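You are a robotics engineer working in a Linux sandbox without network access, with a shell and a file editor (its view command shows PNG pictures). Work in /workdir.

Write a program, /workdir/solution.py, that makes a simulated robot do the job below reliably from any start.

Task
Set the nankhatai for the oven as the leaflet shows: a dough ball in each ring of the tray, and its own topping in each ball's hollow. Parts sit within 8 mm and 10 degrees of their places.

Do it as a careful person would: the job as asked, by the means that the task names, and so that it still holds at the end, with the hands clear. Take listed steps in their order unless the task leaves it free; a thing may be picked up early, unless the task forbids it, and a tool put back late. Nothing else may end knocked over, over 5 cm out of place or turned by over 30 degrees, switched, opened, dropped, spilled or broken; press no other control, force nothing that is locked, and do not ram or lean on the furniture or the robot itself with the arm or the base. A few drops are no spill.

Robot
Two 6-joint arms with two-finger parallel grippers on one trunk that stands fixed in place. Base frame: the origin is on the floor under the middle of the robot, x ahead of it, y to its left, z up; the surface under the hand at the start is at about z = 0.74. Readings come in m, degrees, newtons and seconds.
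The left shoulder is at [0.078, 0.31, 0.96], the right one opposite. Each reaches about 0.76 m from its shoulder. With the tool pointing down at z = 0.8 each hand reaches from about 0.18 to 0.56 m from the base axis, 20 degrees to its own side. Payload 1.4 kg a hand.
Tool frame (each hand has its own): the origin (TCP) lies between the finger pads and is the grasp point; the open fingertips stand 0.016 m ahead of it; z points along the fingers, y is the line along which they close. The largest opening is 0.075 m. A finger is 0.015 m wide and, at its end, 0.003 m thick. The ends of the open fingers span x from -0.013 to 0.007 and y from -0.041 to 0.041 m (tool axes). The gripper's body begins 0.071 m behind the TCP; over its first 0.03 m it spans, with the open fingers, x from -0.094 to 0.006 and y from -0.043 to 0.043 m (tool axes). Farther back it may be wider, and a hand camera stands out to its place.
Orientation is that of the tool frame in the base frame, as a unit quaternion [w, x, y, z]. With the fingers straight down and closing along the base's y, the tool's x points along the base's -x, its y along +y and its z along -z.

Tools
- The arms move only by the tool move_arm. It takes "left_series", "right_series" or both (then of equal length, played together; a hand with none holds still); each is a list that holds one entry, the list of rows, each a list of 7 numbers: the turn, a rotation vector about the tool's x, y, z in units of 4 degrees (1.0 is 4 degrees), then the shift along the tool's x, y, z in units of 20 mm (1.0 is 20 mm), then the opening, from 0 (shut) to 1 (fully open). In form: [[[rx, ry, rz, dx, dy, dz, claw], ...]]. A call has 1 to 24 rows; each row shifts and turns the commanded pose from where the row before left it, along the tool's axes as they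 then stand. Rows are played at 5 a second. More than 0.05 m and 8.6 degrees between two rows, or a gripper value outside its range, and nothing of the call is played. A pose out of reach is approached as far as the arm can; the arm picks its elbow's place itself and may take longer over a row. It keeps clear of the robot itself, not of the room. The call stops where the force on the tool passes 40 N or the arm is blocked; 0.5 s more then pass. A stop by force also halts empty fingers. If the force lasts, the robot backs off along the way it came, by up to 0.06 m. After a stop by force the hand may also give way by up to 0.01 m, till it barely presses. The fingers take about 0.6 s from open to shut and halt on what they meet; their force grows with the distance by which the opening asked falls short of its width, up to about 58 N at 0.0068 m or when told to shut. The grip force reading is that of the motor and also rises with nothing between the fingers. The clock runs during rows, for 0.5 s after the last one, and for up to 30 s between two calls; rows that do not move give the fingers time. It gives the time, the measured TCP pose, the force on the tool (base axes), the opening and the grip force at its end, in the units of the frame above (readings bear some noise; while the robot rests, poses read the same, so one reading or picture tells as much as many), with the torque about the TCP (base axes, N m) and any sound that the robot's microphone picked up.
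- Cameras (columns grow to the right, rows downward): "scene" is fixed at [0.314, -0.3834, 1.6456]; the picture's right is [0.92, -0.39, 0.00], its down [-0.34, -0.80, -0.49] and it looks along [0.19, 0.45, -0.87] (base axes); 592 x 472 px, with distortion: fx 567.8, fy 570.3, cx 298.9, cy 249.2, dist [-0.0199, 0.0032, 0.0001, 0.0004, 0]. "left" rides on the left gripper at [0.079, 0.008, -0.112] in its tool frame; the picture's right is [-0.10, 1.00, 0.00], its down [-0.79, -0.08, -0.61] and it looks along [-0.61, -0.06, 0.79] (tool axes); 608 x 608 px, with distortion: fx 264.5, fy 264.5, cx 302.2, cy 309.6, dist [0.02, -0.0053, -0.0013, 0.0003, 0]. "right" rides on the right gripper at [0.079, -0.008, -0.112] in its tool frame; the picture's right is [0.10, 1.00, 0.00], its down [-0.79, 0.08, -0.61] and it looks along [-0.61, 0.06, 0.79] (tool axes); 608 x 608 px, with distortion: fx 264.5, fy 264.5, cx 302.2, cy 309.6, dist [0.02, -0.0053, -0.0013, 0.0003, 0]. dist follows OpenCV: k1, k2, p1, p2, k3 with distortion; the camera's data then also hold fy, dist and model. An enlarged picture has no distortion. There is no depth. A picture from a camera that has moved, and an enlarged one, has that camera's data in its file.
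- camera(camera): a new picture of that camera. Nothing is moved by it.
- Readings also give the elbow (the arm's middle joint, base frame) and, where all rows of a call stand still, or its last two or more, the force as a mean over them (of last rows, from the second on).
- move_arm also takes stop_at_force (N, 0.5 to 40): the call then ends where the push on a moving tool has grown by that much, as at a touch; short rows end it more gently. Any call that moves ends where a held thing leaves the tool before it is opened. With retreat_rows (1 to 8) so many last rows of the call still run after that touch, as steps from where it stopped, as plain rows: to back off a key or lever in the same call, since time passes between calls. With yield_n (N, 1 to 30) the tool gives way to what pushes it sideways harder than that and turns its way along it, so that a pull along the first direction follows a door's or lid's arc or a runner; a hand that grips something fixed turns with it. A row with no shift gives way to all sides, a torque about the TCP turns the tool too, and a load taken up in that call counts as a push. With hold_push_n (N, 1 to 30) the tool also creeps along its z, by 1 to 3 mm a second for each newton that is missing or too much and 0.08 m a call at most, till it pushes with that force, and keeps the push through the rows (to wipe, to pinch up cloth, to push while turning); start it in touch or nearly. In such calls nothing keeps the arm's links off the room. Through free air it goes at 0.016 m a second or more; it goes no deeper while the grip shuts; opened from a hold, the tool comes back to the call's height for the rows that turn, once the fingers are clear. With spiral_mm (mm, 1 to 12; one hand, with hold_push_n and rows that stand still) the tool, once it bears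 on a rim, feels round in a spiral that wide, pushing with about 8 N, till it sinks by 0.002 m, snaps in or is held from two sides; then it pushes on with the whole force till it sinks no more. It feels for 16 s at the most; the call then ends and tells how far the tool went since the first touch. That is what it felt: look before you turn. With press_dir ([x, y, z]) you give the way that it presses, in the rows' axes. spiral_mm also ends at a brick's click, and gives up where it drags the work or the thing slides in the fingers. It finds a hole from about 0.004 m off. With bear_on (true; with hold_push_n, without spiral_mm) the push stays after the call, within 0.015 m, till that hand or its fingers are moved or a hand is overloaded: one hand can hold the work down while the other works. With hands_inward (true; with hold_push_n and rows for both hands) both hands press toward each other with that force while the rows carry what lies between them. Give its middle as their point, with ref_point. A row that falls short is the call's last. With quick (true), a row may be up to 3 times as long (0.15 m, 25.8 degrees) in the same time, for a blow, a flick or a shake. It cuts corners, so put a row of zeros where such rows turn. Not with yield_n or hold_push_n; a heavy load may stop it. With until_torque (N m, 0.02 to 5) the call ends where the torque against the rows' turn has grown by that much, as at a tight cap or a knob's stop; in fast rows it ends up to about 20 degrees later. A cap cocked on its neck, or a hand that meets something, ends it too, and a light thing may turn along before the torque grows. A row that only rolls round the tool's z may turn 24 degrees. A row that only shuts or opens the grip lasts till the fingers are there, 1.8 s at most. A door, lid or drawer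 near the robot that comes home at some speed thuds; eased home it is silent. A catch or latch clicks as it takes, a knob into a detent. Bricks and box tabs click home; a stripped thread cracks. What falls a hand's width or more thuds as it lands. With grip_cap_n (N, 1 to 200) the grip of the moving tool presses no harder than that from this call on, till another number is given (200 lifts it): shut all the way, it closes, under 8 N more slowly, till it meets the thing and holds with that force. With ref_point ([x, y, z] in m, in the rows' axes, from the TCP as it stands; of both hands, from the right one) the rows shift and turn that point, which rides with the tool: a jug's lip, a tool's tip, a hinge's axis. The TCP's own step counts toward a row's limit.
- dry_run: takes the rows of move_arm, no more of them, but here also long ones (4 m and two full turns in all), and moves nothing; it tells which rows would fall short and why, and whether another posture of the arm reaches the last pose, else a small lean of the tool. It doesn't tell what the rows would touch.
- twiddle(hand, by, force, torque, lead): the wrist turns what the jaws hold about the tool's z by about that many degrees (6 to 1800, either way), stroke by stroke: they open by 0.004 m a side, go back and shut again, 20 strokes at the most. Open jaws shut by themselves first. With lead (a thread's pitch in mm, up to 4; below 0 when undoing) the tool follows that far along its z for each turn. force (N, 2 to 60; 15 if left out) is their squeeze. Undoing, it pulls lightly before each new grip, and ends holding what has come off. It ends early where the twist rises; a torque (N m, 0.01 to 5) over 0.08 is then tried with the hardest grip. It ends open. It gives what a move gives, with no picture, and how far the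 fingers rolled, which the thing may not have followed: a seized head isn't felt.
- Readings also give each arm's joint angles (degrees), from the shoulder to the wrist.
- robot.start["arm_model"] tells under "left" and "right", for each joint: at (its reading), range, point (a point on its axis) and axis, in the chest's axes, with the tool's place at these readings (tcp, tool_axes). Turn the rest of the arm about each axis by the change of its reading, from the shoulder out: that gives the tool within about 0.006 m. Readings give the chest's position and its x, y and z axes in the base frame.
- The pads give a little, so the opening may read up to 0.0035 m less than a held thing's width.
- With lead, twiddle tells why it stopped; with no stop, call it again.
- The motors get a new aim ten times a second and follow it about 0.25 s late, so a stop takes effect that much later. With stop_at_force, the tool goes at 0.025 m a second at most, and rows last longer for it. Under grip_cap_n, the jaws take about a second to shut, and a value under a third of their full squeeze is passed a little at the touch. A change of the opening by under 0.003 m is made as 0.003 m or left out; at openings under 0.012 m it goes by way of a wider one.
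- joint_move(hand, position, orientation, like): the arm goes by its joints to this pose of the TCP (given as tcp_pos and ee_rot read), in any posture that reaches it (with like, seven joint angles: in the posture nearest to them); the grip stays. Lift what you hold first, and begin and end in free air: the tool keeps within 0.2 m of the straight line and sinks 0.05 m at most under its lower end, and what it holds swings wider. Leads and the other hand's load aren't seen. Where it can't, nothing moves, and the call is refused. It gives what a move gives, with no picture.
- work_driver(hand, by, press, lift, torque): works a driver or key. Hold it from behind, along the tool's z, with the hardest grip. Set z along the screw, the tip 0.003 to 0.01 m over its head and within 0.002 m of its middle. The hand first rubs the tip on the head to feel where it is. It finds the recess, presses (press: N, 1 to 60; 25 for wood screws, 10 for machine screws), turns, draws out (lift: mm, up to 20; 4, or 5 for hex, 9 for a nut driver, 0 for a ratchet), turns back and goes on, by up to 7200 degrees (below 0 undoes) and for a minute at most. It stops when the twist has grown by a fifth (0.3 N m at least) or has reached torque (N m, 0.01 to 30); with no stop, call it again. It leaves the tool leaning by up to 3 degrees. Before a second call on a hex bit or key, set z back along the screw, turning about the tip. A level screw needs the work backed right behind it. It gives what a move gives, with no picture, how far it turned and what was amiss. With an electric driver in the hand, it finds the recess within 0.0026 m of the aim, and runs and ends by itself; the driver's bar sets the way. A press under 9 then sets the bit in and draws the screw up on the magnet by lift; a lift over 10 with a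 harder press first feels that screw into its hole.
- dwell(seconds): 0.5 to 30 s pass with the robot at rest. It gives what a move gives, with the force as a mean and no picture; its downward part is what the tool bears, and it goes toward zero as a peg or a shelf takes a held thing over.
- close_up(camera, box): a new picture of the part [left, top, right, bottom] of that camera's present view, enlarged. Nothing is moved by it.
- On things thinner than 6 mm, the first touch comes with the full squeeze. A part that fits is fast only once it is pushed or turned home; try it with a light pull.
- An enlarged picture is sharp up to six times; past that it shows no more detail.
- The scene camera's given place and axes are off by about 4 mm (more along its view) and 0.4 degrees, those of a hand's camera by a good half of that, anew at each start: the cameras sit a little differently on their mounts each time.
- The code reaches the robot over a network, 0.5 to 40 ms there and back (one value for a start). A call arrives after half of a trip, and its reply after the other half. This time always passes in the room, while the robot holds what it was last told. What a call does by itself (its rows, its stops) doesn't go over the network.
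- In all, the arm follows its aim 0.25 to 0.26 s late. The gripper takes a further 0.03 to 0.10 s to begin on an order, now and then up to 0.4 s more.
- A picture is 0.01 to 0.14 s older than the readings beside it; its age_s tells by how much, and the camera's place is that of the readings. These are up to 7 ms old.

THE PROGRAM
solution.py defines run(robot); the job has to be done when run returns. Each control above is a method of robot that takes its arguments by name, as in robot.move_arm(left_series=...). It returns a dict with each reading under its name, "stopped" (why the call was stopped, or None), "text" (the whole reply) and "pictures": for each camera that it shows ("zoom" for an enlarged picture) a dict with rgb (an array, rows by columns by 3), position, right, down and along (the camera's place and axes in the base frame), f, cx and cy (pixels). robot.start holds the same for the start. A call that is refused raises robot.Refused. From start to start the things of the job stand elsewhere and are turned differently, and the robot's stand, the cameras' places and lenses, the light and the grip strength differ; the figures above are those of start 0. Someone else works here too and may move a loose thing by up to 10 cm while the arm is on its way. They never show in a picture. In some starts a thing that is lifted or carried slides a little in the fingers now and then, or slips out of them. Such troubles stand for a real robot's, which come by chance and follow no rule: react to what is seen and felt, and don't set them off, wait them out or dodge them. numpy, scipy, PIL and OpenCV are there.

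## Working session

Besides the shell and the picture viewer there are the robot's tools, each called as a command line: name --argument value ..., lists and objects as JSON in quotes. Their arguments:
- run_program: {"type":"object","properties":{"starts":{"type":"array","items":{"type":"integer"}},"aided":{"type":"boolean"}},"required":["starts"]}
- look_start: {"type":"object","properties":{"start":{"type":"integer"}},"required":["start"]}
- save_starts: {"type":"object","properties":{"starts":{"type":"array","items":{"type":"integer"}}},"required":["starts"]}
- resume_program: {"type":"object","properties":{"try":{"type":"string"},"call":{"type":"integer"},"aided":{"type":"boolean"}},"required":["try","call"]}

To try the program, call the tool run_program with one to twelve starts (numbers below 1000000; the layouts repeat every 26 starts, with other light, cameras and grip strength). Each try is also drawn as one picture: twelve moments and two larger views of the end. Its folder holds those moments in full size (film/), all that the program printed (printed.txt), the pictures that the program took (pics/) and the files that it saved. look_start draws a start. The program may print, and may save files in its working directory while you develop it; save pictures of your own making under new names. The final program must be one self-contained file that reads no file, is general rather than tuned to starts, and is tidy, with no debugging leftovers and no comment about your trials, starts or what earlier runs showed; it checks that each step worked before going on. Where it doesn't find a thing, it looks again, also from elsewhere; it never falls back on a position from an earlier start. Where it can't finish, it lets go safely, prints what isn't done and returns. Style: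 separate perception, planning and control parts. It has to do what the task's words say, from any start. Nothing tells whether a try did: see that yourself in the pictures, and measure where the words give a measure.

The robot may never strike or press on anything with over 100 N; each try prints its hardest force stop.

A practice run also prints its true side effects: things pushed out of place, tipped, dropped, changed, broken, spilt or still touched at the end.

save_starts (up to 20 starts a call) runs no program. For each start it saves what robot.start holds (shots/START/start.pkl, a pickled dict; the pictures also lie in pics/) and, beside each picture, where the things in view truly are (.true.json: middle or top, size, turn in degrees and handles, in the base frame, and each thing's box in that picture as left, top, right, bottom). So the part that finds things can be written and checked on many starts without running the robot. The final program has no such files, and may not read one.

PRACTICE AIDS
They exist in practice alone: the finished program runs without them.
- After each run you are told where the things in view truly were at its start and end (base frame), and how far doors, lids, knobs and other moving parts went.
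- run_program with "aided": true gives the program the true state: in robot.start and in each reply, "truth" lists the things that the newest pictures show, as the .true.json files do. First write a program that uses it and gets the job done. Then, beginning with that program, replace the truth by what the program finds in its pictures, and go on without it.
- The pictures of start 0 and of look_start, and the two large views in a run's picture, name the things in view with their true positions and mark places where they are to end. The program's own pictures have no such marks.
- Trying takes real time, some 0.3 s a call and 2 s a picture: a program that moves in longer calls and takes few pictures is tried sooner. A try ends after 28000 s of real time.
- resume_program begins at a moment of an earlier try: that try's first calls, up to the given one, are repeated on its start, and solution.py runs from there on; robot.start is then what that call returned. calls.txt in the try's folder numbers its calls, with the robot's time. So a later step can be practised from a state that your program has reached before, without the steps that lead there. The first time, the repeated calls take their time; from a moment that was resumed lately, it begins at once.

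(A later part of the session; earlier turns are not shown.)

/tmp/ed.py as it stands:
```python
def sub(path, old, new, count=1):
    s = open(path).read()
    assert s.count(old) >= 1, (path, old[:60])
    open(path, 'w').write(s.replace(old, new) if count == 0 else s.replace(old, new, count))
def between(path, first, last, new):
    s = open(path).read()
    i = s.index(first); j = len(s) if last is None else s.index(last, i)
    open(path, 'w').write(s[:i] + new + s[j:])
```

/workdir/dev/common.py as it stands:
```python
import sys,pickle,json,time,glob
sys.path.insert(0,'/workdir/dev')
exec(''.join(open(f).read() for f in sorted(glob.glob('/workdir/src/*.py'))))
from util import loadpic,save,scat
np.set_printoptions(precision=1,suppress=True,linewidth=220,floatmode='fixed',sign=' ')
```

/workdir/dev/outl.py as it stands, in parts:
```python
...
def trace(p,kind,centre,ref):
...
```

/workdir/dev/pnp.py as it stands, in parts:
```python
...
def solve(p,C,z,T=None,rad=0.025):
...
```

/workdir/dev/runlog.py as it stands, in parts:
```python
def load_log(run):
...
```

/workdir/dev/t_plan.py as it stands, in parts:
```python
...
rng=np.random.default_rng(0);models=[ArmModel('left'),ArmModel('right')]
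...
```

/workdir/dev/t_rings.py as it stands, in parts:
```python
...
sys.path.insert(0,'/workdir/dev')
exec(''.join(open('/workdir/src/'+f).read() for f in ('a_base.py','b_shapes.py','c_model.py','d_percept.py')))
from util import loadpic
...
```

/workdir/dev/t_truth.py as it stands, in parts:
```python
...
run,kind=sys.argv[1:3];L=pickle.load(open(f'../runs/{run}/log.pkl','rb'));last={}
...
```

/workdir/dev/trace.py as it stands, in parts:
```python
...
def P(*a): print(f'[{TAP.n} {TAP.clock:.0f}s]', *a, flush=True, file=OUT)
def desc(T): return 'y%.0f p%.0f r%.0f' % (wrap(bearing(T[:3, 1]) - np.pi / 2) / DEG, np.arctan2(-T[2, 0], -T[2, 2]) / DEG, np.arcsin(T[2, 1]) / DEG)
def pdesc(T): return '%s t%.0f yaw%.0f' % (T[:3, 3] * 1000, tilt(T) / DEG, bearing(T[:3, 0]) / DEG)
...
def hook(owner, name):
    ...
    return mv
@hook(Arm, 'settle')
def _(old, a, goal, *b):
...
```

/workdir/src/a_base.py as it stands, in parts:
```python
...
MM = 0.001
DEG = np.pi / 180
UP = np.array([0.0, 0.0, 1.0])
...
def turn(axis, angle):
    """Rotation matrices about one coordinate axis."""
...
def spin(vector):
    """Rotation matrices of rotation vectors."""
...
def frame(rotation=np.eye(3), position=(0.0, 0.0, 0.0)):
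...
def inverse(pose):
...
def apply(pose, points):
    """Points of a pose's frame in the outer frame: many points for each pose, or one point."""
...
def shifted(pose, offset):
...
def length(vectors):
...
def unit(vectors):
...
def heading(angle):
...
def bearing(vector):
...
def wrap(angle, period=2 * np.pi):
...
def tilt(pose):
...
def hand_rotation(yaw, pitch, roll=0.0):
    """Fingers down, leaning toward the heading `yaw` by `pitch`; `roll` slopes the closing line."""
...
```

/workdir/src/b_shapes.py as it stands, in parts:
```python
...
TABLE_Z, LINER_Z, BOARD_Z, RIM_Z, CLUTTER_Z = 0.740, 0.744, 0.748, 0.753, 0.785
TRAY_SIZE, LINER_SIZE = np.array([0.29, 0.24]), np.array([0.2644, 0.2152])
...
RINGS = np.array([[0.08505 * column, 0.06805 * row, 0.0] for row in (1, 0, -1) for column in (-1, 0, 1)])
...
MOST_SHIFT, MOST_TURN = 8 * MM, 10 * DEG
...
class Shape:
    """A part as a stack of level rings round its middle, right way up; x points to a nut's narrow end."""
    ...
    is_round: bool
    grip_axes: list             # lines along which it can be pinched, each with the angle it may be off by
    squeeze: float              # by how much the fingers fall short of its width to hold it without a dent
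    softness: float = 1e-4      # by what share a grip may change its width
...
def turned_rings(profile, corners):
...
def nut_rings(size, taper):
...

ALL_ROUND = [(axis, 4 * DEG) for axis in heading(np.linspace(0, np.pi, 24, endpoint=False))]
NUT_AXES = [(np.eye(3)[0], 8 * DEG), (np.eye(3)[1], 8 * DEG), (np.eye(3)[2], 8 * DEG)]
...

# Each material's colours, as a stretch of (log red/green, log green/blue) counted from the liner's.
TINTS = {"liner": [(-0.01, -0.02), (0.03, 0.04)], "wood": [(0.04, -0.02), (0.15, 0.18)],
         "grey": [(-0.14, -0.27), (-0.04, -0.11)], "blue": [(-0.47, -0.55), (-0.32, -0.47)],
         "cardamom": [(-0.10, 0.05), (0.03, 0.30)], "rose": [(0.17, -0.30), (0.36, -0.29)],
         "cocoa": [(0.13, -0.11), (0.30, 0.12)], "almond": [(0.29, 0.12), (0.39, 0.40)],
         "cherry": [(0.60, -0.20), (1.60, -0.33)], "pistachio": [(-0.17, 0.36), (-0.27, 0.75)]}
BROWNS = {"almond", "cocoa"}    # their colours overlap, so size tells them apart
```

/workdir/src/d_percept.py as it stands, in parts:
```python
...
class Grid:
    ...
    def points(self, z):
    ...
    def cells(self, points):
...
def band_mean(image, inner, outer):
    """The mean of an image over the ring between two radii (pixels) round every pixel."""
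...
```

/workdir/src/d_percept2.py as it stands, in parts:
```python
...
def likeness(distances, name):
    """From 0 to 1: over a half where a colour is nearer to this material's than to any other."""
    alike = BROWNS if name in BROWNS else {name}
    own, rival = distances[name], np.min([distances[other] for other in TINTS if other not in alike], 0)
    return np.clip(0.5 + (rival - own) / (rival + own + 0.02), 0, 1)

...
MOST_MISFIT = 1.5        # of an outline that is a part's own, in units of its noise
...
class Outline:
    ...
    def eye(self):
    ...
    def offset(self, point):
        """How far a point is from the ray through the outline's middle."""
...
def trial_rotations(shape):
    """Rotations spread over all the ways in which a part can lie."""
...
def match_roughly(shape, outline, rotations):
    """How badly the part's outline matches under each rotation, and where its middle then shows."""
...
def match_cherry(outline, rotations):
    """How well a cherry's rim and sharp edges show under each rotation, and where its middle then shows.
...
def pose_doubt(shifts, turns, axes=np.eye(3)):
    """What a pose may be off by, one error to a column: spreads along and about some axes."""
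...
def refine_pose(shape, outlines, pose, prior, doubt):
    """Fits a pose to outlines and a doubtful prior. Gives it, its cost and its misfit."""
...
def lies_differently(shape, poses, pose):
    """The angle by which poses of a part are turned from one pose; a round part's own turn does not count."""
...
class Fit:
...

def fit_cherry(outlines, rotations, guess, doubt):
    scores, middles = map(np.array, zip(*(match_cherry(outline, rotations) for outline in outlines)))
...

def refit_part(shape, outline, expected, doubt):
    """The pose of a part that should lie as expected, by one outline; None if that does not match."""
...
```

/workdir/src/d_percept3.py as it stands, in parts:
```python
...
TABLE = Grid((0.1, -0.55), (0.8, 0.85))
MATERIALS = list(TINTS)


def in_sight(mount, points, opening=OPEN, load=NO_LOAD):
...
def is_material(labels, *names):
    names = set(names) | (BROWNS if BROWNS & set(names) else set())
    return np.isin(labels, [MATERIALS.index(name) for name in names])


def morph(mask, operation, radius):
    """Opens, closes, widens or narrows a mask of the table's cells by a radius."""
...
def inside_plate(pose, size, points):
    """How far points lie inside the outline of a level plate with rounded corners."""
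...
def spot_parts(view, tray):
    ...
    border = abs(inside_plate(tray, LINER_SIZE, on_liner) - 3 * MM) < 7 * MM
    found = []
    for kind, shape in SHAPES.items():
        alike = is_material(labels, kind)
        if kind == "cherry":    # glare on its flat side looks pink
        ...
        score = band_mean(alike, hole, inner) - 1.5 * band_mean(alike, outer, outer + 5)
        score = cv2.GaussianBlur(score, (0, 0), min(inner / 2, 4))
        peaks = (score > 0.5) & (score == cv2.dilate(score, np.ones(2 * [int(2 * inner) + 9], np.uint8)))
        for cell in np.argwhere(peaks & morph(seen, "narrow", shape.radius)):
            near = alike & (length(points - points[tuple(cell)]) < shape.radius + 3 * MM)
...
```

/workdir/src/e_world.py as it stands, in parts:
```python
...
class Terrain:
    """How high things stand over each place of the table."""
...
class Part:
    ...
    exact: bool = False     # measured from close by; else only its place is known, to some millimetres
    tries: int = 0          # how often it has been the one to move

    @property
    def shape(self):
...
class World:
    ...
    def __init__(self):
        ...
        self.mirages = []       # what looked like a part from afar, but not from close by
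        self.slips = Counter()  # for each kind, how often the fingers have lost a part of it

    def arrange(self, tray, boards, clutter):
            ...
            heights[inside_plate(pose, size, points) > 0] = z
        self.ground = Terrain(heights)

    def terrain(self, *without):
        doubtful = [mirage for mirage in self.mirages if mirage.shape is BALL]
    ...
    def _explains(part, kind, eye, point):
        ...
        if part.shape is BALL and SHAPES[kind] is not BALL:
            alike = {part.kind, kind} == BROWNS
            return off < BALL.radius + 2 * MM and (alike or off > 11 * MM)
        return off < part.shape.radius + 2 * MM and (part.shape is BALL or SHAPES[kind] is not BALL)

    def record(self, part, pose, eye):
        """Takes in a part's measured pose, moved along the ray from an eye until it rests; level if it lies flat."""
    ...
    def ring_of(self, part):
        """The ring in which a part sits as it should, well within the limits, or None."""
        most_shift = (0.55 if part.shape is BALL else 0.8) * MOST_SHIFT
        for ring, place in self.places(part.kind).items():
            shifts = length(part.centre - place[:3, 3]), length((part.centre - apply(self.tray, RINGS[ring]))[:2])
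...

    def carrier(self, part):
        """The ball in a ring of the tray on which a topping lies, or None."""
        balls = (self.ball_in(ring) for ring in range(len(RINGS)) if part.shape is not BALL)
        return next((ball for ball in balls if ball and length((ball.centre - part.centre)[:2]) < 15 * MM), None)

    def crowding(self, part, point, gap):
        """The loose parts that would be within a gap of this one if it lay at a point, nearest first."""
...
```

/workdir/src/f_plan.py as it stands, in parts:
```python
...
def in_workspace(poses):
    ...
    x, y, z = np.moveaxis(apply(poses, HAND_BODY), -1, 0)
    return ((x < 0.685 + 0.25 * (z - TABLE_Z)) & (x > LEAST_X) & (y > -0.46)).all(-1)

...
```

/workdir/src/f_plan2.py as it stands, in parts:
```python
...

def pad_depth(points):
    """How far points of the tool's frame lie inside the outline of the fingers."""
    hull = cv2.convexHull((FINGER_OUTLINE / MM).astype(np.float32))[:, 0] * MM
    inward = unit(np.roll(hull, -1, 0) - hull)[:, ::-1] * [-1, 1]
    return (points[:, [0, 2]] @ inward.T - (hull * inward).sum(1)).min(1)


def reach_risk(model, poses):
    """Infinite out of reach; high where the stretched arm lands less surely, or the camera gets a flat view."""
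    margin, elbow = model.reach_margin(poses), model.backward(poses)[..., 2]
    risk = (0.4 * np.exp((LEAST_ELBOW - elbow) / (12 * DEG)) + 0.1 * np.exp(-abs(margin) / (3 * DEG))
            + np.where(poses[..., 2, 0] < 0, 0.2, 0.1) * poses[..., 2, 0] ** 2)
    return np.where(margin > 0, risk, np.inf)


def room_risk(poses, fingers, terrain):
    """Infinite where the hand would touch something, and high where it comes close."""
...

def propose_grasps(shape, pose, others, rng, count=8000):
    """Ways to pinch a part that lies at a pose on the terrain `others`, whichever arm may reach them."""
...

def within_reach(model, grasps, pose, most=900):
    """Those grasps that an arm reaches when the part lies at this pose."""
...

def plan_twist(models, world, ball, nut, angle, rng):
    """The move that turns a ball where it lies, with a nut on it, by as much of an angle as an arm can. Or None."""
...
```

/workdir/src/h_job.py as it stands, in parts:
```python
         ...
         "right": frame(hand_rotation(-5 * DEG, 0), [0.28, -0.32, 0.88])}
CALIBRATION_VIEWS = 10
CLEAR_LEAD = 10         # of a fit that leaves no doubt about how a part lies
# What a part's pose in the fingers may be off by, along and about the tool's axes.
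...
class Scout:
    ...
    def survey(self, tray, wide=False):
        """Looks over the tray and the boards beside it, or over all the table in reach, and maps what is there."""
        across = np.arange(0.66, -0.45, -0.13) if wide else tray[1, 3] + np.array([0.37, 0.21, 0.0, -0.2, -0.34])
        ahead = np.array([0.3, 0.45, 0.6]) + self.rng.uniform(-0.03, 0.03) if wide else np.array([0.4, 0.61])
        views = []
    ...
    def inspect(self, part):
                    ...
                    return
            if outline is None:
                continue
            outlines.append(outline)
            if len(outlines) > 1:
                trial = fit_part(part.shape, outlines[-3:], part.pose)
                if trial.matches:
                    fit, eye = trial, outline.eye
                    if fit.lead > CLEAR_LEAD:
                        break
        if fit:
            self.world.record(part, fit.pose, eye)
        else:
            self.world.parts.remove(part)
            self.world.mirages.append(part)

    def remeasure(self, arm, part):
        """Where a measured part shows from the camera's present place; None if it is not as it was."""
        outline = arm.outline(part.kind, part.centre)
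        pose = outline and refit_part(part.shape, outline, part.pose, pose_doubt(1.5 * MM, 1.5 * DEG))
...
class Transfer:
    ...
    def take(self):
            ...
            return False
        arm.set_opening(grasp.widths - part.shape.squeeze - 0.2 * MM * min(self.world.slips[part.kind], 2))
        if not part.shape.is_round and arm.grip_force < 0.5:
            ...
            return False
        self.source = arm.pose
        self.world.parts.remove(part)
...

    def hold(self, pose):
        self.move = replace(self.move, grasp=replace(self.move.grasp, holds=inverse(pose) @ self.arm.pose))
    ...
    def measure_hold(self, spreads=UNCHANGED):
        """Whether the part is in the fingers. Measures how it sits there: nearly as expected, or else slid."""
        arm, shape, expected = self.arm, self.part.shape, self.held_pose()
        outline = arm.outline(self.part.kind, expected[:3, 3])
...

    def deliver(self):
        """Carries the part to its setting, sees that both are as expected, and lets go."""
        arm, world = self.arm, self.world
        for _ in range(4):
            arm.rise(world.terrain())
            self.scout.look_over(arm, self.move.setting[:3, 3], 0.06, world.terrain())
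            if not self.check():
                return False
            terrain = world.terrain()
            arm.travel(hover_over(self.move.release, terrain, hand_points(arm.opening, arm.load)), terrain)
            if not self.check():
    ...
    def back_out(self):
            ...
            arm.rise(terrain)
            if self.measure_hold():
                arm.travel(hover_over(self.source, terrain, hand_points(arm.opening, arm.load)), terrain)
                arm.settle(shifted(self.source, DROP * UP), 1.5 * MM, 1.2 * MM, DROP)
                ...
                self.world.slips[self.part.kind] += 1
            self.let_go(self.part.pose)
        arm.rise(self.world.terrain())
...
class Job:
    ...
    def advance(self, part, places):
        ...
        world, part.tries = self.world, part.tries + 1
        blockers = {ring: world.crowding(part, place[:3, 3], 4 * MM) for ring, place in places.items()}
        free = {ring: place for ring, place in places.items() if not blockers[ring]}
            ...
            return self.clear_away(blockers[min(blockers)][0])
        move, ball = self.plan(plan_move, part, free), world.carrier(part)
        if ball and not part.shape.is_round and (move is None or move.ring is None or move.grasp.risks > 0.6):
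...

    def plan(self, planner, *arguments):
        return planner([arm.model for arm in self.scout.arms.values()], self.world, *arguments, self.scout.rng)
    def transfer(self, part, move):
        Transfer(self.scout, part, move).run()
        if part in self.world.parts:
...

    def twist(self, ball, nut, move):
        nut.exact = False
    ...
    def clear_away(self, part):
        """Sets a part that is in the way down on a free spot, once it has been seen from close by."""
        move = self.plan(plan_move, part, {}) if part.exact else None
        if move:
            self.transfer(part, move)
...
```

```bash
cd /workdir/src; cat > /tmp/e1.py <<'E'
exec(open('/tmp/ed.py').read())
# ---- shapes
sub('b_shapes.py', '''    grip_axes: list             # lines along which it can be pinched, each with the angle it may be off by
''', '''    grip_axes: list             # lines along which it can be pinched: direction, angle it may be off by, risk
''')
between('b_shapes.py', 'ALL_ROUND = ', '# Each material', '''def nut_axes(lengthwise_risk):
    return [(axis, 8 * DEG, risk) for axis, risk in zip(np.eye(3), (lengthwise_risk, 0.0, 0.0))]


ALL_ROUND = [(axis, 4 * DEG, 0.0) for axis in heading(np.linspace(0, np.pi, 24, endpoint=False))]
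ROUND_THE_WAIST = [(axis, 4 * DEG, 0.15) for axis in turn(0, DEG * np.array([22, 45, 68, 112, 135, 158])) @ UP]
BALL = Shape(turned_rings([(17, -8.5), (19.7, -6.7), (20.7, -2.65), (20.3, 2.35), (18.5, 6.4), (15.9, 8.5),
                           (12.5, 5.5)], 48), True, ALL_ROUND, 3.3 * MM, 0.035)
HOLLOW_FLOOR = 5.5 * MM * UP
CHERRY = Shape(turned_rings([(6.9, -7), (9, -3.95), (9, 1.05), (6.35, 5.55), (2.25, 7)], 24),
               True, ALL_ROUND + 4 * [(UP, 4 * DEG, 0.0)], 0.9 * MM)
# The cherry's two sharp edges: radius, height, and how steeply the faces on either side of it look up.
CHERRY_CREASES = [(6.9 * MM, -7 * MM, -90 * DEG, -35 * DEG), (6.35 * MM, 5.55 * MM, 30 * DEG, 71 * DEG)]
ALMOND = Shape(nut_rings((23.4, 13.85, 8.9), 0.28), False, nut_axes(0.15), 1.5 * MM)
PISTACHIO = Shape(nut_rings((20.2, 11.45, 10.0), 0.105), False, 4 * nut_axes(0.6) + ROUND_THE_WAIST, 1.3 * MM)
SHAPES = {"cardamom": BALL, "rose": BALL, "cocoa": BALL, "almond": ALMOND, "cherry": CHERRY, "pistachio": PISTACHIO}

''')
sub('b_shapes.py', '''BROWNS = {"almond", "cocoa"}    # their colours overlap, so size tells them apart
''', '''BROWNS = {"almond", "cocoa"}    # their colours overlap, so size tells them apart


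def same_colour(name):
    return BROWNS if name in BROWNS else {name}

''')
# ---- fits
sub('d_percept2.py', '''    alike = BROWNS if name in BROWNS else {name}
    own, rival = distances[name], np.min([distances[other] for other in TINTS if other not in alike], 0)
''', '''    own, rival = distances[name], np.min([distances[other] for other in TINTS if other not in same_colour(name)], 0)
''')
between('d_percept2.py', 'def fit_cherry', 'def refit_part', '''def triangulate(outlines, middles, guess, doubt):
    """The point near a doubtful guess that shows at these middles of the outlines; the last one is trusted most."""
    stiffness = np.linalg.inv(doubt @ doubt.T)[:3, :3]
    pull = stiffness @ guess[:3, 3]
    for outline, middle in zip(outlines, middles):
        point = apply(outline.plane, np.r_[middle, 0])
        along = unit(point - outline.eye)
        across = (np.eye(3) - np.outer(along, along)) / (0.1 * MM if outline is outlines[-1] else 0.7 * MM) ** 2
        stiffness, pull = stiffness + across, pull + across @ point
    return np.linalg.solve(stiffness, pull)


def fit_cherry(outlines, rotations, guess, doubt):
    scores, middles = map(np.array, zip(*(match_cherry(outline, rotations) for outline in outlines)))
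    total = scores.sum(0)
    best = total.argmax()
    pose = frame(rotations[best], triangulate(outlines, middles[:, best], guess, doubt))
    others = total[lies_differently(CHERRY, rotations, pose) > 25 * DEG]
    return Fit(pose, scores[:, best].mean() > 0.15, 60 * (total[best] - others.max(initial=-np.inf)))


def fit_part(shape, outlines, guess):
    """The pose that explains a part's outlines best; it is near the guess, but may lie any way."""
    rotations, doubt = np.concatenate([trial_rotations(shape), guess[None, :3, :3]]), pose_doubt(8 * MM, 10.0)
    if shape is CHERRY:
        return fit_cherry(outlines, rotations, guess, doubt)
    costs, middles = map(np.array, zip(*(match_roughly(shape, outline, rotations) for outline in outlines)))
    order = np.argsort(costs.sum(0))[:200]
    centre, starts = triangulate(outlines, middles[:, order[0]], guess, doubt), []
    for start in frame(rotations[order], centre):
        if len(starts) < 4 and (not starts or lies_differently(shape, np.array(starts), start).min() > 35 * DEG):
            starts.append(start)
    if not shape.is_round:
        rolls = turn(0, DEG * np.arange(0, 360, 30)) @ turn(2, [[0], [np.pi]])
        starts += list(starts[0] @ frame(rolls).reshape(-1, 4, 4))
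    fits = [refine_pose(shape, outlines, start, start, doubt) for start in starts + [frame(guess[:3, :3], centre)]]
    pose, cost, misfit = min(fits, key=lambda fit: fit[1])
    others = [fit[1] for fit in fits if lies_differently(shape, fit[0], pose) > 25 * DEG]
    return Fit(pose, misfit < MOST_MISFIT, min(others, default=np.inf) - cost)


''')
# ---- spotting
sub('d_percept3.py', '''    names = set(names) | (BROWNS if BROWNS & set(names) else set())
    return np.isin(labels, [MATERIALS.index(name) for name in names])
''', '''    return np.isin(labels, [MATERIALS.index(alike) for name in names for alike in same_colour(name)])
''')
sub('d_percept3.py', '''MATERIALS = list(TINTS)
''', '''MATERIALS = list(TINTS)
MOST_X = 0.69       # of the hand and of any part; behind it stands the leaflet
''')
sub('d_percept3.py', '''    found = []
    for kind, shape in SHAPES.items():
''', '''    red = is_material(labels, "cherry") & (inside_plate(tray, TRAY_SIZE, points) < 0)
    checks = band_mean(red, 13, 40) / np.maximum(band_mean(seen, 13, 40), 0.2)      # of a patterned cloth
    found = []
    for kind, shape in SHAPES.items():
''')
sub('d_percept3.py', '''        score = cv2.GaussianBlur(score, (0, 0), min(inner / 2, 4))
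''', '''        score = cv2.GaussianBlur(score - 2 * checks * (shape in (ALMOND, CHERRY)), (0, 0), min(inner / 2, 4))
''')
sub('d_percept3.py', '''np.argwhere(peaks & morph(seen, "narrow", shape.radius)):''', '''np.argwhere(peaks & morph(seen, "narrow", shape.radius) & (points[..., 0] < MOST_X)):''')
sub('f_plan.py', '''(x < 0.685 + 0.25 * (z - TABLE_Z))''', '''(x < MOST_X - 5 * MM + 0.25 * (z - TABLE_Z))''')
# ---- world
sub('e_world.py', '''    tries: int = 0          # how often it has been the one to move
''', '''    tries: int = 0          # how often it has been the one to move
    failures: int = 0       # how often in a row its move has failed
''')
sub('e_world.py', '''        self.slips = Counter()  # for each kind, how often the fingers have lost a part of it
''', '')
sub('e_world.py', '''        self.ground = Terrain(heights)
''', '''        self.ground = Terrain(heights)
        self.parts = [part for part in self.parts if part.exact or not clutter[TABLE.cells(part.centre)]]
''')
sub('e_world.py', '''            alike = {part.kind, kind} == BROWNS
            return off < BALL.radius + 2 * MM and (alike or off > 11 * MM)
''', '''            return off < BALL.radius + 2 * MM and (kind in same_colour(part.kind) or off > 11 * MM)
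''')
sub('e_world.py', '''    def record(self, part, pose, eye):''', '''    def floats(self, part, pose):
        """Whether a part at this pose would hang far above everything known."""
        return self.terrain(part).clearance(pose, part.shape.dots, 5 * MM) > 12 * MM

    def blends_in(self, kind, centre, eye):
        """Whether a part at this place shows from an eye in front of another of its colour."""
        def cone(shape, point):
            return unit(point - eye), shape.radius / length(point - eye)

        way, spread = cone(SHAPES[kind], centre)
        others = (cone(part.shape, part.centre) for part in self.parts if part.kind in same_colour(kind))
        return any(length(way - other_way) < spread + other_spread for other_way, other_spread in others)

    def record(self, part, pose, eye):''')
sub('e_world.py', '''        most_shift = (0.55 if part.shape is BALL else 0.8) * MOST_SHIFT
''', '''        most_shift = (0.55 if part.shape is BALL and not self.riders(part) else 0.8) * MOST_SHIFT
''')
sub('e_world.py', '''    def crowding(self''', '''    def riders(self, ball):
        """The toppings that lie on a ball."""
        return [part for part in self.parts if ball.shape is BALL and part.shape is not BALL
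                and length((ball.centre - part.centre)[:2]) < 15 * MM and part.centre[2] > ball.centre[2]]

    def crowding(self''')
between('e_world.py', '    def carrier(self', '    def riders(self', '''    def carrier(self, part):
        """The ball in a ring of the tray on which a topping lies, or None."""
        return next((ball for ball in map(self.ball_in, range(len(RINGS))) if ball and part in self.riders(ball)), None)

''')
E
python /tmp/e1.py && echo ok
```

```text
ok
```

```bash
cd /workdir/src; cat > /tmp/e2.py <<'E'
exec(open('/tmp/ed.py').read())
between('f_plan2.py', 'def pad_depth', 'def reach_risk', '''def pad_depth(points):
    """How far points of the tool's frame lie inside the outline of the fingers."""
    hull = cv2.convexHull((FINGER_OUTLINE / MM).astype(np.float32))[:, 0] * MM
    inward = unit(np.roll(hull, -1, 0) - hull)[:, ::-1] * [-1, 1]
    return (points[..., [0, 2]] @ inward.T - (hull * inward).sum(1)).min(-1)


def closing_room(tools, widths, gaps, terrain):
    """How far the fingers may sink and still close freely; a ledge that they could catch on counts as higher."""
    sweep = [apply(tools, finger_points(widths + share * gaps)) for share in (2, 1, 0)]
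    floors = np.array([terrain.height(points, MM) for points in sweep])
    floors += np.clip(floors - floors[0], 0, TIP_CLEARANCE)
    return (np.array(sweep)[..., 2] - floors).min((0, 2))


''')
between('f_plan2.py', 'def propose_grasps', 'def within_reach', '''def propose_grasps(shape, pose, others, rng, count=8000, grip_axes=None):
    """Ways to pinch a part that lies at a pose on the terrain `others`, whichever arm may reach them."""
    axes, slacks, axis_risks = map(np.array, zip(*(grip_axes or shape.grip_axes)))
    choice, off = rng.integers(len(axes), size=count), rng.normal(0, 0.5, (count, 3)) * rng.random((count, 1)) ** 2
    lines = (pose[:3, :3] @ spin(off * slacks[choice, None]) @ axes[choice, :, None])[..., 0]
    choice, off, lines = (each[abs(lines[:, 2]) < 0.75] for each in (choice, off, lines * rng.choice([-1, 1], (count, 1))))
    count = len(choice)
    rotations = hand_rotation(bearing(lines) - np.pi / 2, rng.uniform(*PITCHES, count), np.arcsin(lines[:, 2]))

    reach = np.stack([-axes, axes], 1) @ shape.corners.T
    touch = np.exp((reach - reach.max(-1, keepdims=True)) / (0.2 * MM))
    contacts = touch @ shape.corners / touch.sum(-1, keepdims=True)
    skews = length(np.cross(unit(contacts[:, 1] - contacts[:, 0]), axes))[choice]
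    contacts, widths = apply(pose, contacts)[choice], reach.max(-1).sum(1)[choice]
    gaps = rng.choice([3, 4.5, 6, 6, 9], count) * MM
    pads = np.column_stack([rng.uniform(-4, 3, count), np.zeros(count), rng.uniform(9, 12, count)]) * MM
    tools = frame(rotations, contacts.mean(1) - (rotations @ pads[..., None])[..., 0])

    whole, fingers = Terrain(others.heights), finger_points(widths + 2 * gaps)
    whole.add(apply(pose, shape.skin))
    room = np.minimum(whole.clearance(tools, fingers, 1.5 * MM), closing_room(tools, widths, gaps, others))
    tools = shifted(tools, np.maximum(TIP_CLEARANCE - room, 0)[:, None] * UP)
    depth = pad_depth(apply(inverse(tools), contacts)).min(1)
    risks = (axis_risks[choice] + 2 * skews ** 2 + 0.3 * length(off) ** 2 + 0.5 * lines[:, 2] ** 2
             + 0.4 * np.exp(-gaps / (3 * MM)) + 0.5 * np.exp(-np.maximum(depth, -5 * MM) / (1.5 * MM))
             + room_risk(tools, fingers, others))
    return Grasps(inverse(pose) @ tools, widths, widths + 2 * gaps, risks)[risks < 2]


''')
sub('f_plan2.py', '''def plan_twist(''', '''def plan_freeing(models, world, part, rng):
    """A short move that takes a hemmed-in part to open ground as it lies, pinched along any level line. Or None."""
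    shape, terrain, spots = part.shape, world.terrain(part), world.free_spots(part)
    if not len(spots):
        return None
    lines = heading(np.linspace(0, np.pi, 36, endpoint=False)) @ part.pose[:3, :3]
    proposed = propose_grasps(shape, part.pose, terrain, rng, grip_axes=[(line, 0.0, 0.0) for line in lines])
    near = spots[np.argsort(length(spots - part.centre))[:6]] - (shape.corners @ part.pose[2, :3]).min() * UP
    settings = frame(turn(2, DEG * np.array([[-25], [0], [25]])) @ part.pose[:3, :3], near).reshape(-1, 4, 4)
    extra = 2 * length(settings[:, :3, 3] - part.centre)
    return least_risky(best_move(model, shape, terrain, *pairs(within_reach(model, proposed, part.pose), settings, extra))
                       for model in models)


def plan_twist(''')
# ---- job
sub('h_job.py', '''tray[1, 3] + np.array([0.37, 0.21, 0.0, -0.2, -0.34])
''', '''np.maximum(tray[1, 3] + SURVEY_LINES, -0.42)
''')
sub('h_job.py', '''CALIBRATION_VIEWS = 10
''', '''SURVEY_LINES = np.array([0.37, 0.21, 0.0, -0.2, -0.34, -0.48])      # to the left of the tray's middle
CALIBRATION_VIEWS = 10
''')
between('h_job.py', '''            if outline is None:
                continue
            outlines.append''', '''    def remeasure''', '''            if outline is None:
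                if len(ways) >= len(outlines) + 2 and not outlines:
                    break
                continue
            outlines.append(outline)
            if len(outlines) > 1:
                trial = fit_part(part.shape, outlines[-3:], part.pose)
                if trial.matches and not self.world.floats(part, trial.pose):
                    fit, eye = trial, outline.eye
                    if fit.lead > CLEAR_LEAD:
                        break
        if fit:
            self.world.record(part, fit.pose, eye)
        else:
            self.world.parts.remove(part)
            self.world.mirages.append(part)

''')
sub('h_job.py', "if len(ways) >= len(outlines) + 2 and not outlines:", "if len(ways) > 1 and not outlines:")
between('h_job.py', '''        arm.set_opening(grasp.widths - part.shape.squeeze''', '''        self.source = arm.pose''', '''        if not self.pinch():
            return False
''')
sub('h_job.py', '''    def hold(self, pose):''', '''    def pinch(self):
        """Shuts the fingers no further than it takes to bear on the part. Whether they do; dough is too soft to tell."""
        arm, part, grasp = self.arm, self.part, self.move.grasp
        for tighter in MM * np.arange(3) + MM * (part.shape is BALL and part.failures > 1):
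            arm.set_opening(grasp.widths - part.shape.squeeze - tighter)
            if part.shape is BALL or arm.grip_force > 0.5:
                return True
            arm.set_opening(grasp.openings)
        return False

    def hold(self, pose):''')
between('h_job.py', '''        arm, shape, expected = self.arm, self.part.shape, self.held_pose()''', '''    def deliver(self):''', '''        arm, part, expected = self.arm, self.part, self.held_pose()
        outline = arm.outline(part.kind, expected[:3, 3])
        if outline and part.shape is not CHERRY:    # between the fingers its rim is too faint to be measured
            blurred = self.world.blends_in(part.kind, expected[:3, 3], outline.eye)
            for trial in [spreads] if blurred else [spreads, SLID]:
                pose = refit_part(part.shape, outline, expected, pose_doubt(*trial, arm.pose[:3, :3]))
                if pose is not None:
                    self.hold(pose)
                    return True
        return arm.grip_force > 1.5 or bool(outline and outline.offset(expected[:3, 3]) < part.shape.radius / 2 + MM)

''')
between('h_job.py', '''        for _ in range(4):
            arm.rise(world.terrain())''', '''            terrain = world.terrain()''', '''        for _ in range(4):
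            arm.rise(world.terrain())
            if length(self.move.release[:3, 3] - arm.pose[:3, 3]) > SHORT_MOVE:
                self.scout.look_over(arm, self.move.setting[:3, 3], 0.06, world.terrain())
                if not self.check():
                    return False
''')
sub('h_job.py', '''CLEAR_LEAD = 10 ''', '''SHORT_MOVE = 0.1        # over which a part is carried low, without a look from above
CLEAR_LEAD = 10 ''')
between('h_job.py', '''            if self.measure_hold():
                arm.travel(hover_over(self.source''', '''            self.let_go(self.part.pose)''', '''            held = self.measure_hold()
            arm.travel(hover_over(self.source, terrain, hand_points(arm.opening, arm.load)), terrain)
            if held and self.measure_hold():
                arm.settle(shifted(self.source, DROP * UP), 1.5 * MM, 1.2 * MM, DROP)
''')
between('h_job.py', '''        move, ball = self.plan(plan_move, part, free)''', '''    def plan(self''', '''        world.parts[:] = [other for other in world.parts if other not in world.riders(part)]
        move, ball = self.plan(plan_move, part, free), world.carrier(part)
        if ball and not part.shape.is_round and (move is None or move.ring is None or move.grasp.risks > 0.6):
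            angle = wanted_twist(world.tray, ball, part)
            twist = self.plan(plan_twist, ball, part, angle) if angle else None
            if twist:
                return self.twist(ball, part, twist)
        move = self.or_freeing(move, part)
        if move:
            return self.transfer(part, move)
        neighbours = world.crowding(part, part.centre, 40 * MM)
        return self.clear_away(neighbours[part.tries // 3 % len(neighbours)]) if neighbours else self.scout.inspect(part)

    def or_freeing(self, move, part):
        """A planned move, or one that only frees the part if its grasp is doubtful and that one's is better."""
        doubt = move.grasp.risks + 0.3 * part.failures if move else np.inf
        freeing = self.plan(plan_freeing, part) if doubt > 1 else None
        return freeing if freeing and freeing.grasp.risks + STEP_RISK < doubt else move

''')
between('h_job.py', '''        Transfer(self.scout, part, move).run()''', '''    def twist(self''', '''        part.failures = 0 if Transfer(self.scout, part, move).run() else part.failures + 1
        if part.failures in (2, 5):     # a board may have been pushed
            self.scout.survey(self.world.tray)
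        if part in self.world.parts:
            self.scout.inspect(part)

''')
sub('h_job.py', '''        move = self.plan(plan_move, part, {}) if part.exact else None
''', '''        move = self.or_freeing(self.plan(plan_move, part, {}), part) if part.exact else None
''')
# ---- trace
sub('../dev/trace.py', '''@hook(Arm, 'settle')''', '''@hook(G, 'plan_freeing')
def _(old, models, world, part, rng):
    mv = old(models, world, part, rng)
    P('FREEING', mv and (mv.side, 'w%.1f' % (mv.grasp.widths * 1000), desc(part.pose @ mv.grasp.holds), 'r%.2f' % mv.grasp.risks, pdesc(mv.setting), 'risk %.2f' % mv.risk)); return mv
@hook(Arm, '_send')
def _(old, a, aims):
    j0 = a.joints; stop = old(a, aims)
    if stop and 'fell' in stop: P('STOPPED fell short', a.side, 'from', j0 / DEG, 'at', a.joints / DEG, 'aims', np.array(aims)[::max(1, len(aims) // 3)] / DEG, aims[-1] / DEG)
    return stop
@hook(Arm, 'settle')''')
E
python /tmp/e2.py && cd .. && ./build.sh dev/trace.py; cat dev/t_plan.py; cat dev/t_truth.py | head -30
```

```text
2251 solution.py
exec(open('common.py').read());exec(open('data.py').read())
for k in ('cherry','almond','pistachio','rose'):
    sh=SHAPES[k];ups,t=resting_tilts(sh);a=np.arccos(ups[:,2])/DEG
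    side=abs(ups[:,0])<0.1 if not sh.is_round else a>-1
    print(k,sh.centre_of_mass*1000,len(sh.dots),[(b,int(t[side&(abs(a-b)<4)].mean()/DEG)) for b in range(10,180,8)])
rng=np.random.default_rng(0);models=[ArmModel('left'),ArmModel('right')]
for m in models: m._set_errors(np.zeros(36))
def desc(T):
    return 'yaw %4.0f pitch %3.0f roll %3.0f'%(bearing(T[:3,1])/DEG-90,np.arctan2(-T[2,0],-T[2,2])/DEG,np.arcsin(T[2,1])/DEG)
for s in sys.argv[1:]:
    L=pickle.load(open(f'../runs/013_start{s}/log.pkl','rb'));s=int(s);tray=shifted(L['tray'],(LINER_Z-L['tray'][2,3])*UP)
    V=[TableView(pic2(dict(s=s),o),L['cal'][o['h']]['mount'],OPEN) for o in L['over']]
    W=World();W.arrange(tray,*map_table(V,tray));W.observe(*V);W.parts=[p for p in W.parts if p.score>0.75 and p.centre[0]<0.67]
    I=load_items(f'../runs/013_start{s}/log.pkl')
    for p in list(W.parts):
        m=[i for i in I if length(p.centre-i['t']['centre'])<0.012 and i['kind']==p.kind]
        if m:
            O=[trace_outline(pic2(m[0],v),p.kind,p.centre) for v in m[0]['views']];O=[o for o in O if o];W.record(p,fit_part(p.shape,O,p.pose).pose,O[-1].eye)
        else: p.pose=frame(turn(2,rng.uniform(0,7)),[*p.centre[:2],W.ground.height(p.centre)+p.shape.height/2]);p.exact=True
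    for kind in ROWS:
        for n in range(12):
            places=W.open_places(kind);loose=[p for p in W.parts if p.kind==kind and W.ring_of(p) is None]
            if not places: break
            if not loose:
                r,pl=list(places.items())[0];W.parts.append(Part(kind,pl,exact=True));continue
            p=min(loose,key=lambda p:(p.failures,p.centre[0]));t0=time.time();mv=plan_move(models,W,p,places,rng)
            if mv is None: print(s,kind,p.centre,'NONE');p.failures+=1;W.parts.remove(p);continue
            T=p.pose@mv.grasp.holds
            print(s,'%-9s'%kind,p.centre[:2],'t%3.0f'%(tilt(p.pose)/DEG),mv.side[0],'w%.0f gap%.1f'%(mv.grasp.widths*1000,(mv.grasp.openings-mv.grasp.widths)*500),desc(T),'r%.2f'%mv.grasp.risks,'->',mv.ring,mv.setting[:2,3],'t%3.0f'%(tilt(mv.setting)/DEG),desc(mv.release),'drop %.1f'%(1000*(mv.release-mv.setting@mv.grasp.holds)[2,3]),'risk %.2f'%mv.risk,'%.1fs'%(time.time()-t0))
            P=mv.setting;ups,t=resting_tilts(p.shape);rest=t[np.argmax(ups@P[2,:3])]
            if rest<20*DEG: P=frame(turn(2,bearing(P[:3,0])),P[:3,3])
            p.pose=shifted(P,-W.support(p.shape).clearance(P,p.shape.dots)*UP)
exec(open('common.py').read())
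run,kind=sys.argv[1:3];L=pickle.load(open(f'../runs/{run}/log.pkl','rb'));last={}
for e in L['outl']:
    for t in e['truth']:
        if kind in t['name']:
            key=t.get('id') or t.get('key') or '';rest={k:v for k,v in t.items() if k not in('centre','box','yaw','tilt','top','name')}
            s=str(rest)
            if s not in last: last[s]=1;print(e['n'],t)
```

```bash
cd /workdir/src; cat > /tmp/e3.py <<'E'
exec(open('/tmp/ed.py').read())
sub('h_job.py', '''        world.parts[:] = [other for other in world.parts if other not in world.riders(part)]
''', '')
sub('h_job.py', '''        blockers = {ring''', '''        for rider in world.riders(part):    # it goes along, and is found again afterwards
            world.parts.remove(rider)
        blockers = {ring''')
E
python /tmp/e3.py; cd ../dev; cat > t_snap.py <<'E'
exec(open('common.py').read());exec(open('runlog.py').read())
def desc(T): return 'y%.0f p%.0f r%.0f' % (wrap(bearing(T[:3, 1]) - np.pi / 2) / DEG, np.arctan2(-T[2, 0], -T[2, 2]) / DEG, np.arcsin(T[2, 1]) / DEG)
def pdesc(T): return '%s t%.0f yaw%.0f' % (T[:3, 3] * 1000, tilt(T) / DEG, bearing(T[:3, 0]) / DEG)
def show(tag,part,mv,t0):
    print(' ',tag,mv and (mv.side,'w%.1f gap%.1f'%(mv.grasp.widths*1000,(mv.grasp.openings-mv.grasp.widths)*500),desc(part.pose@mv.grasp.holds),'r%.2f'%mv.grasp.risks,mv.ring,pdesc(mv.setting),'risk %.2f'%mv.risk),'%.1fs'%(time.time()-t0))
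def world_at(L,s):
    W=World();tray,boards,cl=L['table'];W.arrange(tray,boards,np.unpackbits(cl)[:TABLE.shape[0]*TABLE.shape[1]].reshape(TABLE.shape).astype(bool))
    W.parts=[Part(**p) for p in s['parts']];return W,W.parts[s['part']]
rng=np.random.default_rng(0)
if __name__=='__main__':
  for a in sys.argv[1:]:
    run,r=a.split(':');lo,hi=map(int,r.split('-'));L=load_log(run);models=list(L['models'].values())
    for s in L['snaps']:
        if lo<=s['n']<=hi:
            W,part=world_at(L,s);print(run,s['n'],part.kind,pdesc(part.pose),'edge %.1f'%(1000*max(inside_plate(*b,part.centre) for b in W.boards)))
            t0=time.time();mv=plan_move(models,W,part,W.open_places(part.kind),rng);show('move',part,mv,t0)
            if mv is None or mv.grasp.risks>0.8: t0=time.time();show('free',part,plan_freeing(models,W,part,rng),t0)
E
python t_snap.py 023_start1:340-400 023_start6:700-790 023_start18:700-1000
```

```text
023_start1 357 almond [ 424.5 -161.9  744.6] t1 yaw96 edge -7.0
  move ('right', 'w23.4 gap6.0', 'y6 p47 r1', 'r0.95', None, '[300.0 -30.0 744.5] t0 yaw-150', 'risk 1.92') 1.4s
  free ('right', 'w23.3 gap3.0', 'y0 p11 r-0', 'r0.67', None, '[ 360.0 -150.0  744.6] t1 yaw121', 'risk 0.82') 0.6s
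023_start1 373 almond [ 428.9 -161.3  744.0] t2 yaw96 edge -2.6
  move None 0.9s
  free None 0.6s
023_start1 378 almond [ 428.9 -161.3  744.0] t2 yaw96 edge -2.6
  move None 0.8s
  free None 0.5s
023_start1 383 almond [ 428.9 -161.3  744.0] t2 yaw96 edge -2.6
  move None 0.9s
  free None 0.6s
023_start1 383 almond [ 468.5 -120.1  752.5] t0 yaw84 edge 11.6
  move ('right', 'w13.8 gap9.0', 'y83 p2 r-0', 'r0.14', None, '[300.0 -30.0 744.5] t0 yaw150', 'risk 0.99') 1.5s
023_start6 729 pistachio [ 505.9 -243.8  748.7] t96 yaw156 edge -21.1
  move ('right', 'w20.2 gap6.0', 'y-114 p-38 r5', 'r0.80', np.int64(7), '[ 471.4  128.3  763.0] t3 yaw-90', 'risk 1.46') 1.4s
  free ('right', 'w20.1 gap9.0', 'y-110 p-15 r0', 'r0.10', None, '[ 510.0 -270.0  745.6] t96 yaw156', 'risk 0.17') 0.7s
023_start6 740 pistachio [ 504.3 -239.4  745.7] t98 yaw156 edge -16.6
  move ('right', 'w20.2 gap4.5', 'y-114 p-38 r4', 'r1.00', np.int64(7), '[ 471.4  128.3  763.0] t6 yaw-90', 'risk 1.78') 1.4s
  free ('right', 'w19.9 gap6.0', 'y-105 p-2 r0', 'r0.15', None, '[ 510.0 -270.0  745.5] t98 yaw156', 'risk 0.22') 0.8s
023_start6 752 pistachio [ 503.9 -231.3  745.9] t88 yaw154 edge -8.4
  move ('right', 'w11.1 gap6.0', 'y-25 p47 r24', 'r1.50', None, '[ 300.0 -120.0  749.6] t75 yaw-139', 'risk 4.80') 1.3s
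  free ('right', 'w18.4 gap9.0', 'y-85 p2 r0', 'r0.38', None, '[ 510.0 -270.0  745.8] t88 yaw154', 'risk 0.48') 0.7s
023_start6 757 pistachio [ 503.8 -231.5  745.8] t126 yaw155 edge -8.6
  move ('right', 'w11.1 gap9.0', 'y-24 p-2 r14', 'r1.90', None, '[330.0 -60.0 748.0] t82 yaw166', 'risk 6.08') 1.4s
  free ('right', 'w18.7 gap6.0', 'y-90 p6 r0', 'r0.40', None, '[ 510.0 -270.0  745.5] t126 yaw155', 'risk 0.50') 0.7s
023_start6 762 pistachio [ 504.3 -231.5  745.8] t126 yaw155 edge -8.7
  move ('right', 'w10.0 gap6.0', 'y-26 p-5 r31', 'r1.91', None, '[ 360.0 -270.0  747.5] t64 yaw-178', 'risk 5.84') 1.3s
  free ('right', 'w18.7 gap6.0', 'y-90 p1 r-0', 'r0.38', None, '[ 510.0 -270.0  745.5] t126 yaw155', 'risk 0.48') 0.6s
023_start6 772 pistachio [ 563.9 -198.8  753.0] t0 yaw-87 edge 20.4
  move ('right', 'w11.4 gap9.0', 'y92 p39 r-2', 'r0.35', np.int64(7), '[ 471.4  128.3  763.0] t0 yaw-90', 'risk 0.52') 0.5s
023_start18 714 pistachio [331.3 -60.6 745.5] t98 yaw-151 edge -106.6
  move ('left', 'w20.2 gap9.0', 'y-60 p49 r3', 'r0.93', None, '[ 300.0  390.0  745.7] t16 yaw-155', 'risk 2.69') 1.9s
  free ('right', 'w19.8 gap9.0', 'y130 p-1 r-0', 'r0.10', None, '[330.0 -60.0 745.5] t98 yaw-151', 'risk 0.11') 1.2s
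023_start18 737 pistachio [ 299.0  354.9  745.9] t42 yaw177 edge -119.1
  move ('left', 'w20.2 gap9.0', 'y-93 p-36 r2', 'r0.77', np.int64(6), '[ 472.1  159.6  763.0] t0 yaw-87', 'risk 0.92') 1.8s
023_start18 760 pistachio [ 477.0  163.1  763.9] t42 yaw-79 edge -100.2
  move ('left', 'w11.5 gap9.0', 'y-79 p-2 r3', 'r0.43', np.int64(6), '[ 472.1  159.6  763.0] t4 yaw-87', 'risk 0.97') 2.1s
023_start18 780 pistachio [ 475.3  160.9  763.9] t43 yaw-77 edge -102.5
  move ('left', 'w11.5 gap9.0', 'y-77 p2 r2', 'r0.45', np.int64(6), '[ 472.1  159.6  763.0] t5 yaw-87', 'risk 1.01') 2.1s
023_start18 792 pistachio [ 475.3  159.9  763.9] t42 yaw-77 edge -103.4
  move ('left', 'w11.5 gap6.0', 'y-77 p9 r3', 'r0.39', np.int64(6), '[ 472.1  159.6  763.0] t2 yaw-87', 'risk 1.00') 2.1s
023_start18 804 pistachio [ 474.3  154.4  763.0] t0 yaw9 edge -108.9
  move ('left', 'w11.4 gap3.0', 'y9 p23 r0', 'r0.67', np.int64(6), '[ 472.1  159.6  763.0] t0 yaw-87', 'risk 0.71') 1.6s
023_start18 816 pistachio [ 474.2  160.6  763.0] t0 yaw8 edge -102.7
  move ('left', 'w11.4 gap3.0', 'y8 p24 r0', 'r0.40', np.int64(6), '[ 472.1  159.6  763.0] t0 yaw-87', 'risk 0.44') 0.8s
```

```bash
cd /workdir/dev; python t_surv.py 023_start3 023_start1 023_start18 023_start11 2>&1 | grep -v "^\[array"
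```

```text
023_start3 [array([ 191.0,  192.0]), array([ 218.0,  230.0])] 24 ['pist[ 0.5 -0.2]0.90', 'cher[ 0.5 -0.1]0.83', 'cher[ 0.4 -0.3]0.81', 'cher[ 0.4 -0.2]0.80', 'almo[ 0.6 -0.0]0.76', 'cher[ 0.6 -0.3]0.69', 'cher[ 0.6 -0.3]0.62', 'almo[ 0.6 -0.3]0.58', 'cher[ 0.6 -0.3]0.56', 'almo[ 0.7 -0.3]0.51']
023_start1 [array([ 192.0,  192.0]), array([ 230.0,  228.0])] 22 ['cher[ 0.5 -0.3]0.79', 'cher[ 0.4 -0.2]0.79', 'cher[ 0.4 -0.2]0.79', 'cher[ 0.6 -0.4]0.68', 'cher[ 0.6 -0.3]0.68', 'almo[ 0.6 -0.4]0.63', 'almo[ 0.6 -0.4]0.50']
023_start18 [array([ 191.0,  192.0]), array([ 227.0,  229.0])] 24 ['cher[ 0.6 -0.3]0.83', 'cher[ 0.4 -0.3]0.81', 'cher[ 0.5 -0.2]0.79', 'cher[ 0.6 -0.3]0.71', 'cher[ 0.6 -0.4]0.66', 'cher[ 0.6 -0.4]0.63', 'almo[ 0.6 -0.4]0.56', 'almo[ 0.7 -0.3]0.56']
023_start11 [array([ 191.0,  192.0]), array([ 229.0,  207.0])] 22 ['pist[ 0.6 -0.2]0.87', 'cher[ 0.6  0.0]0.85', 'cher[ 0.4 -0.1]0.84', 'cher[ 0.5  0.0]0.84', 'almo[ 0.4  0.1]0.76', 'almo[ 0.6  0.3]0.75', 'almo[ 0.1  0.1]0.54', 'almo[ 0.1  0.2]0.53']
```

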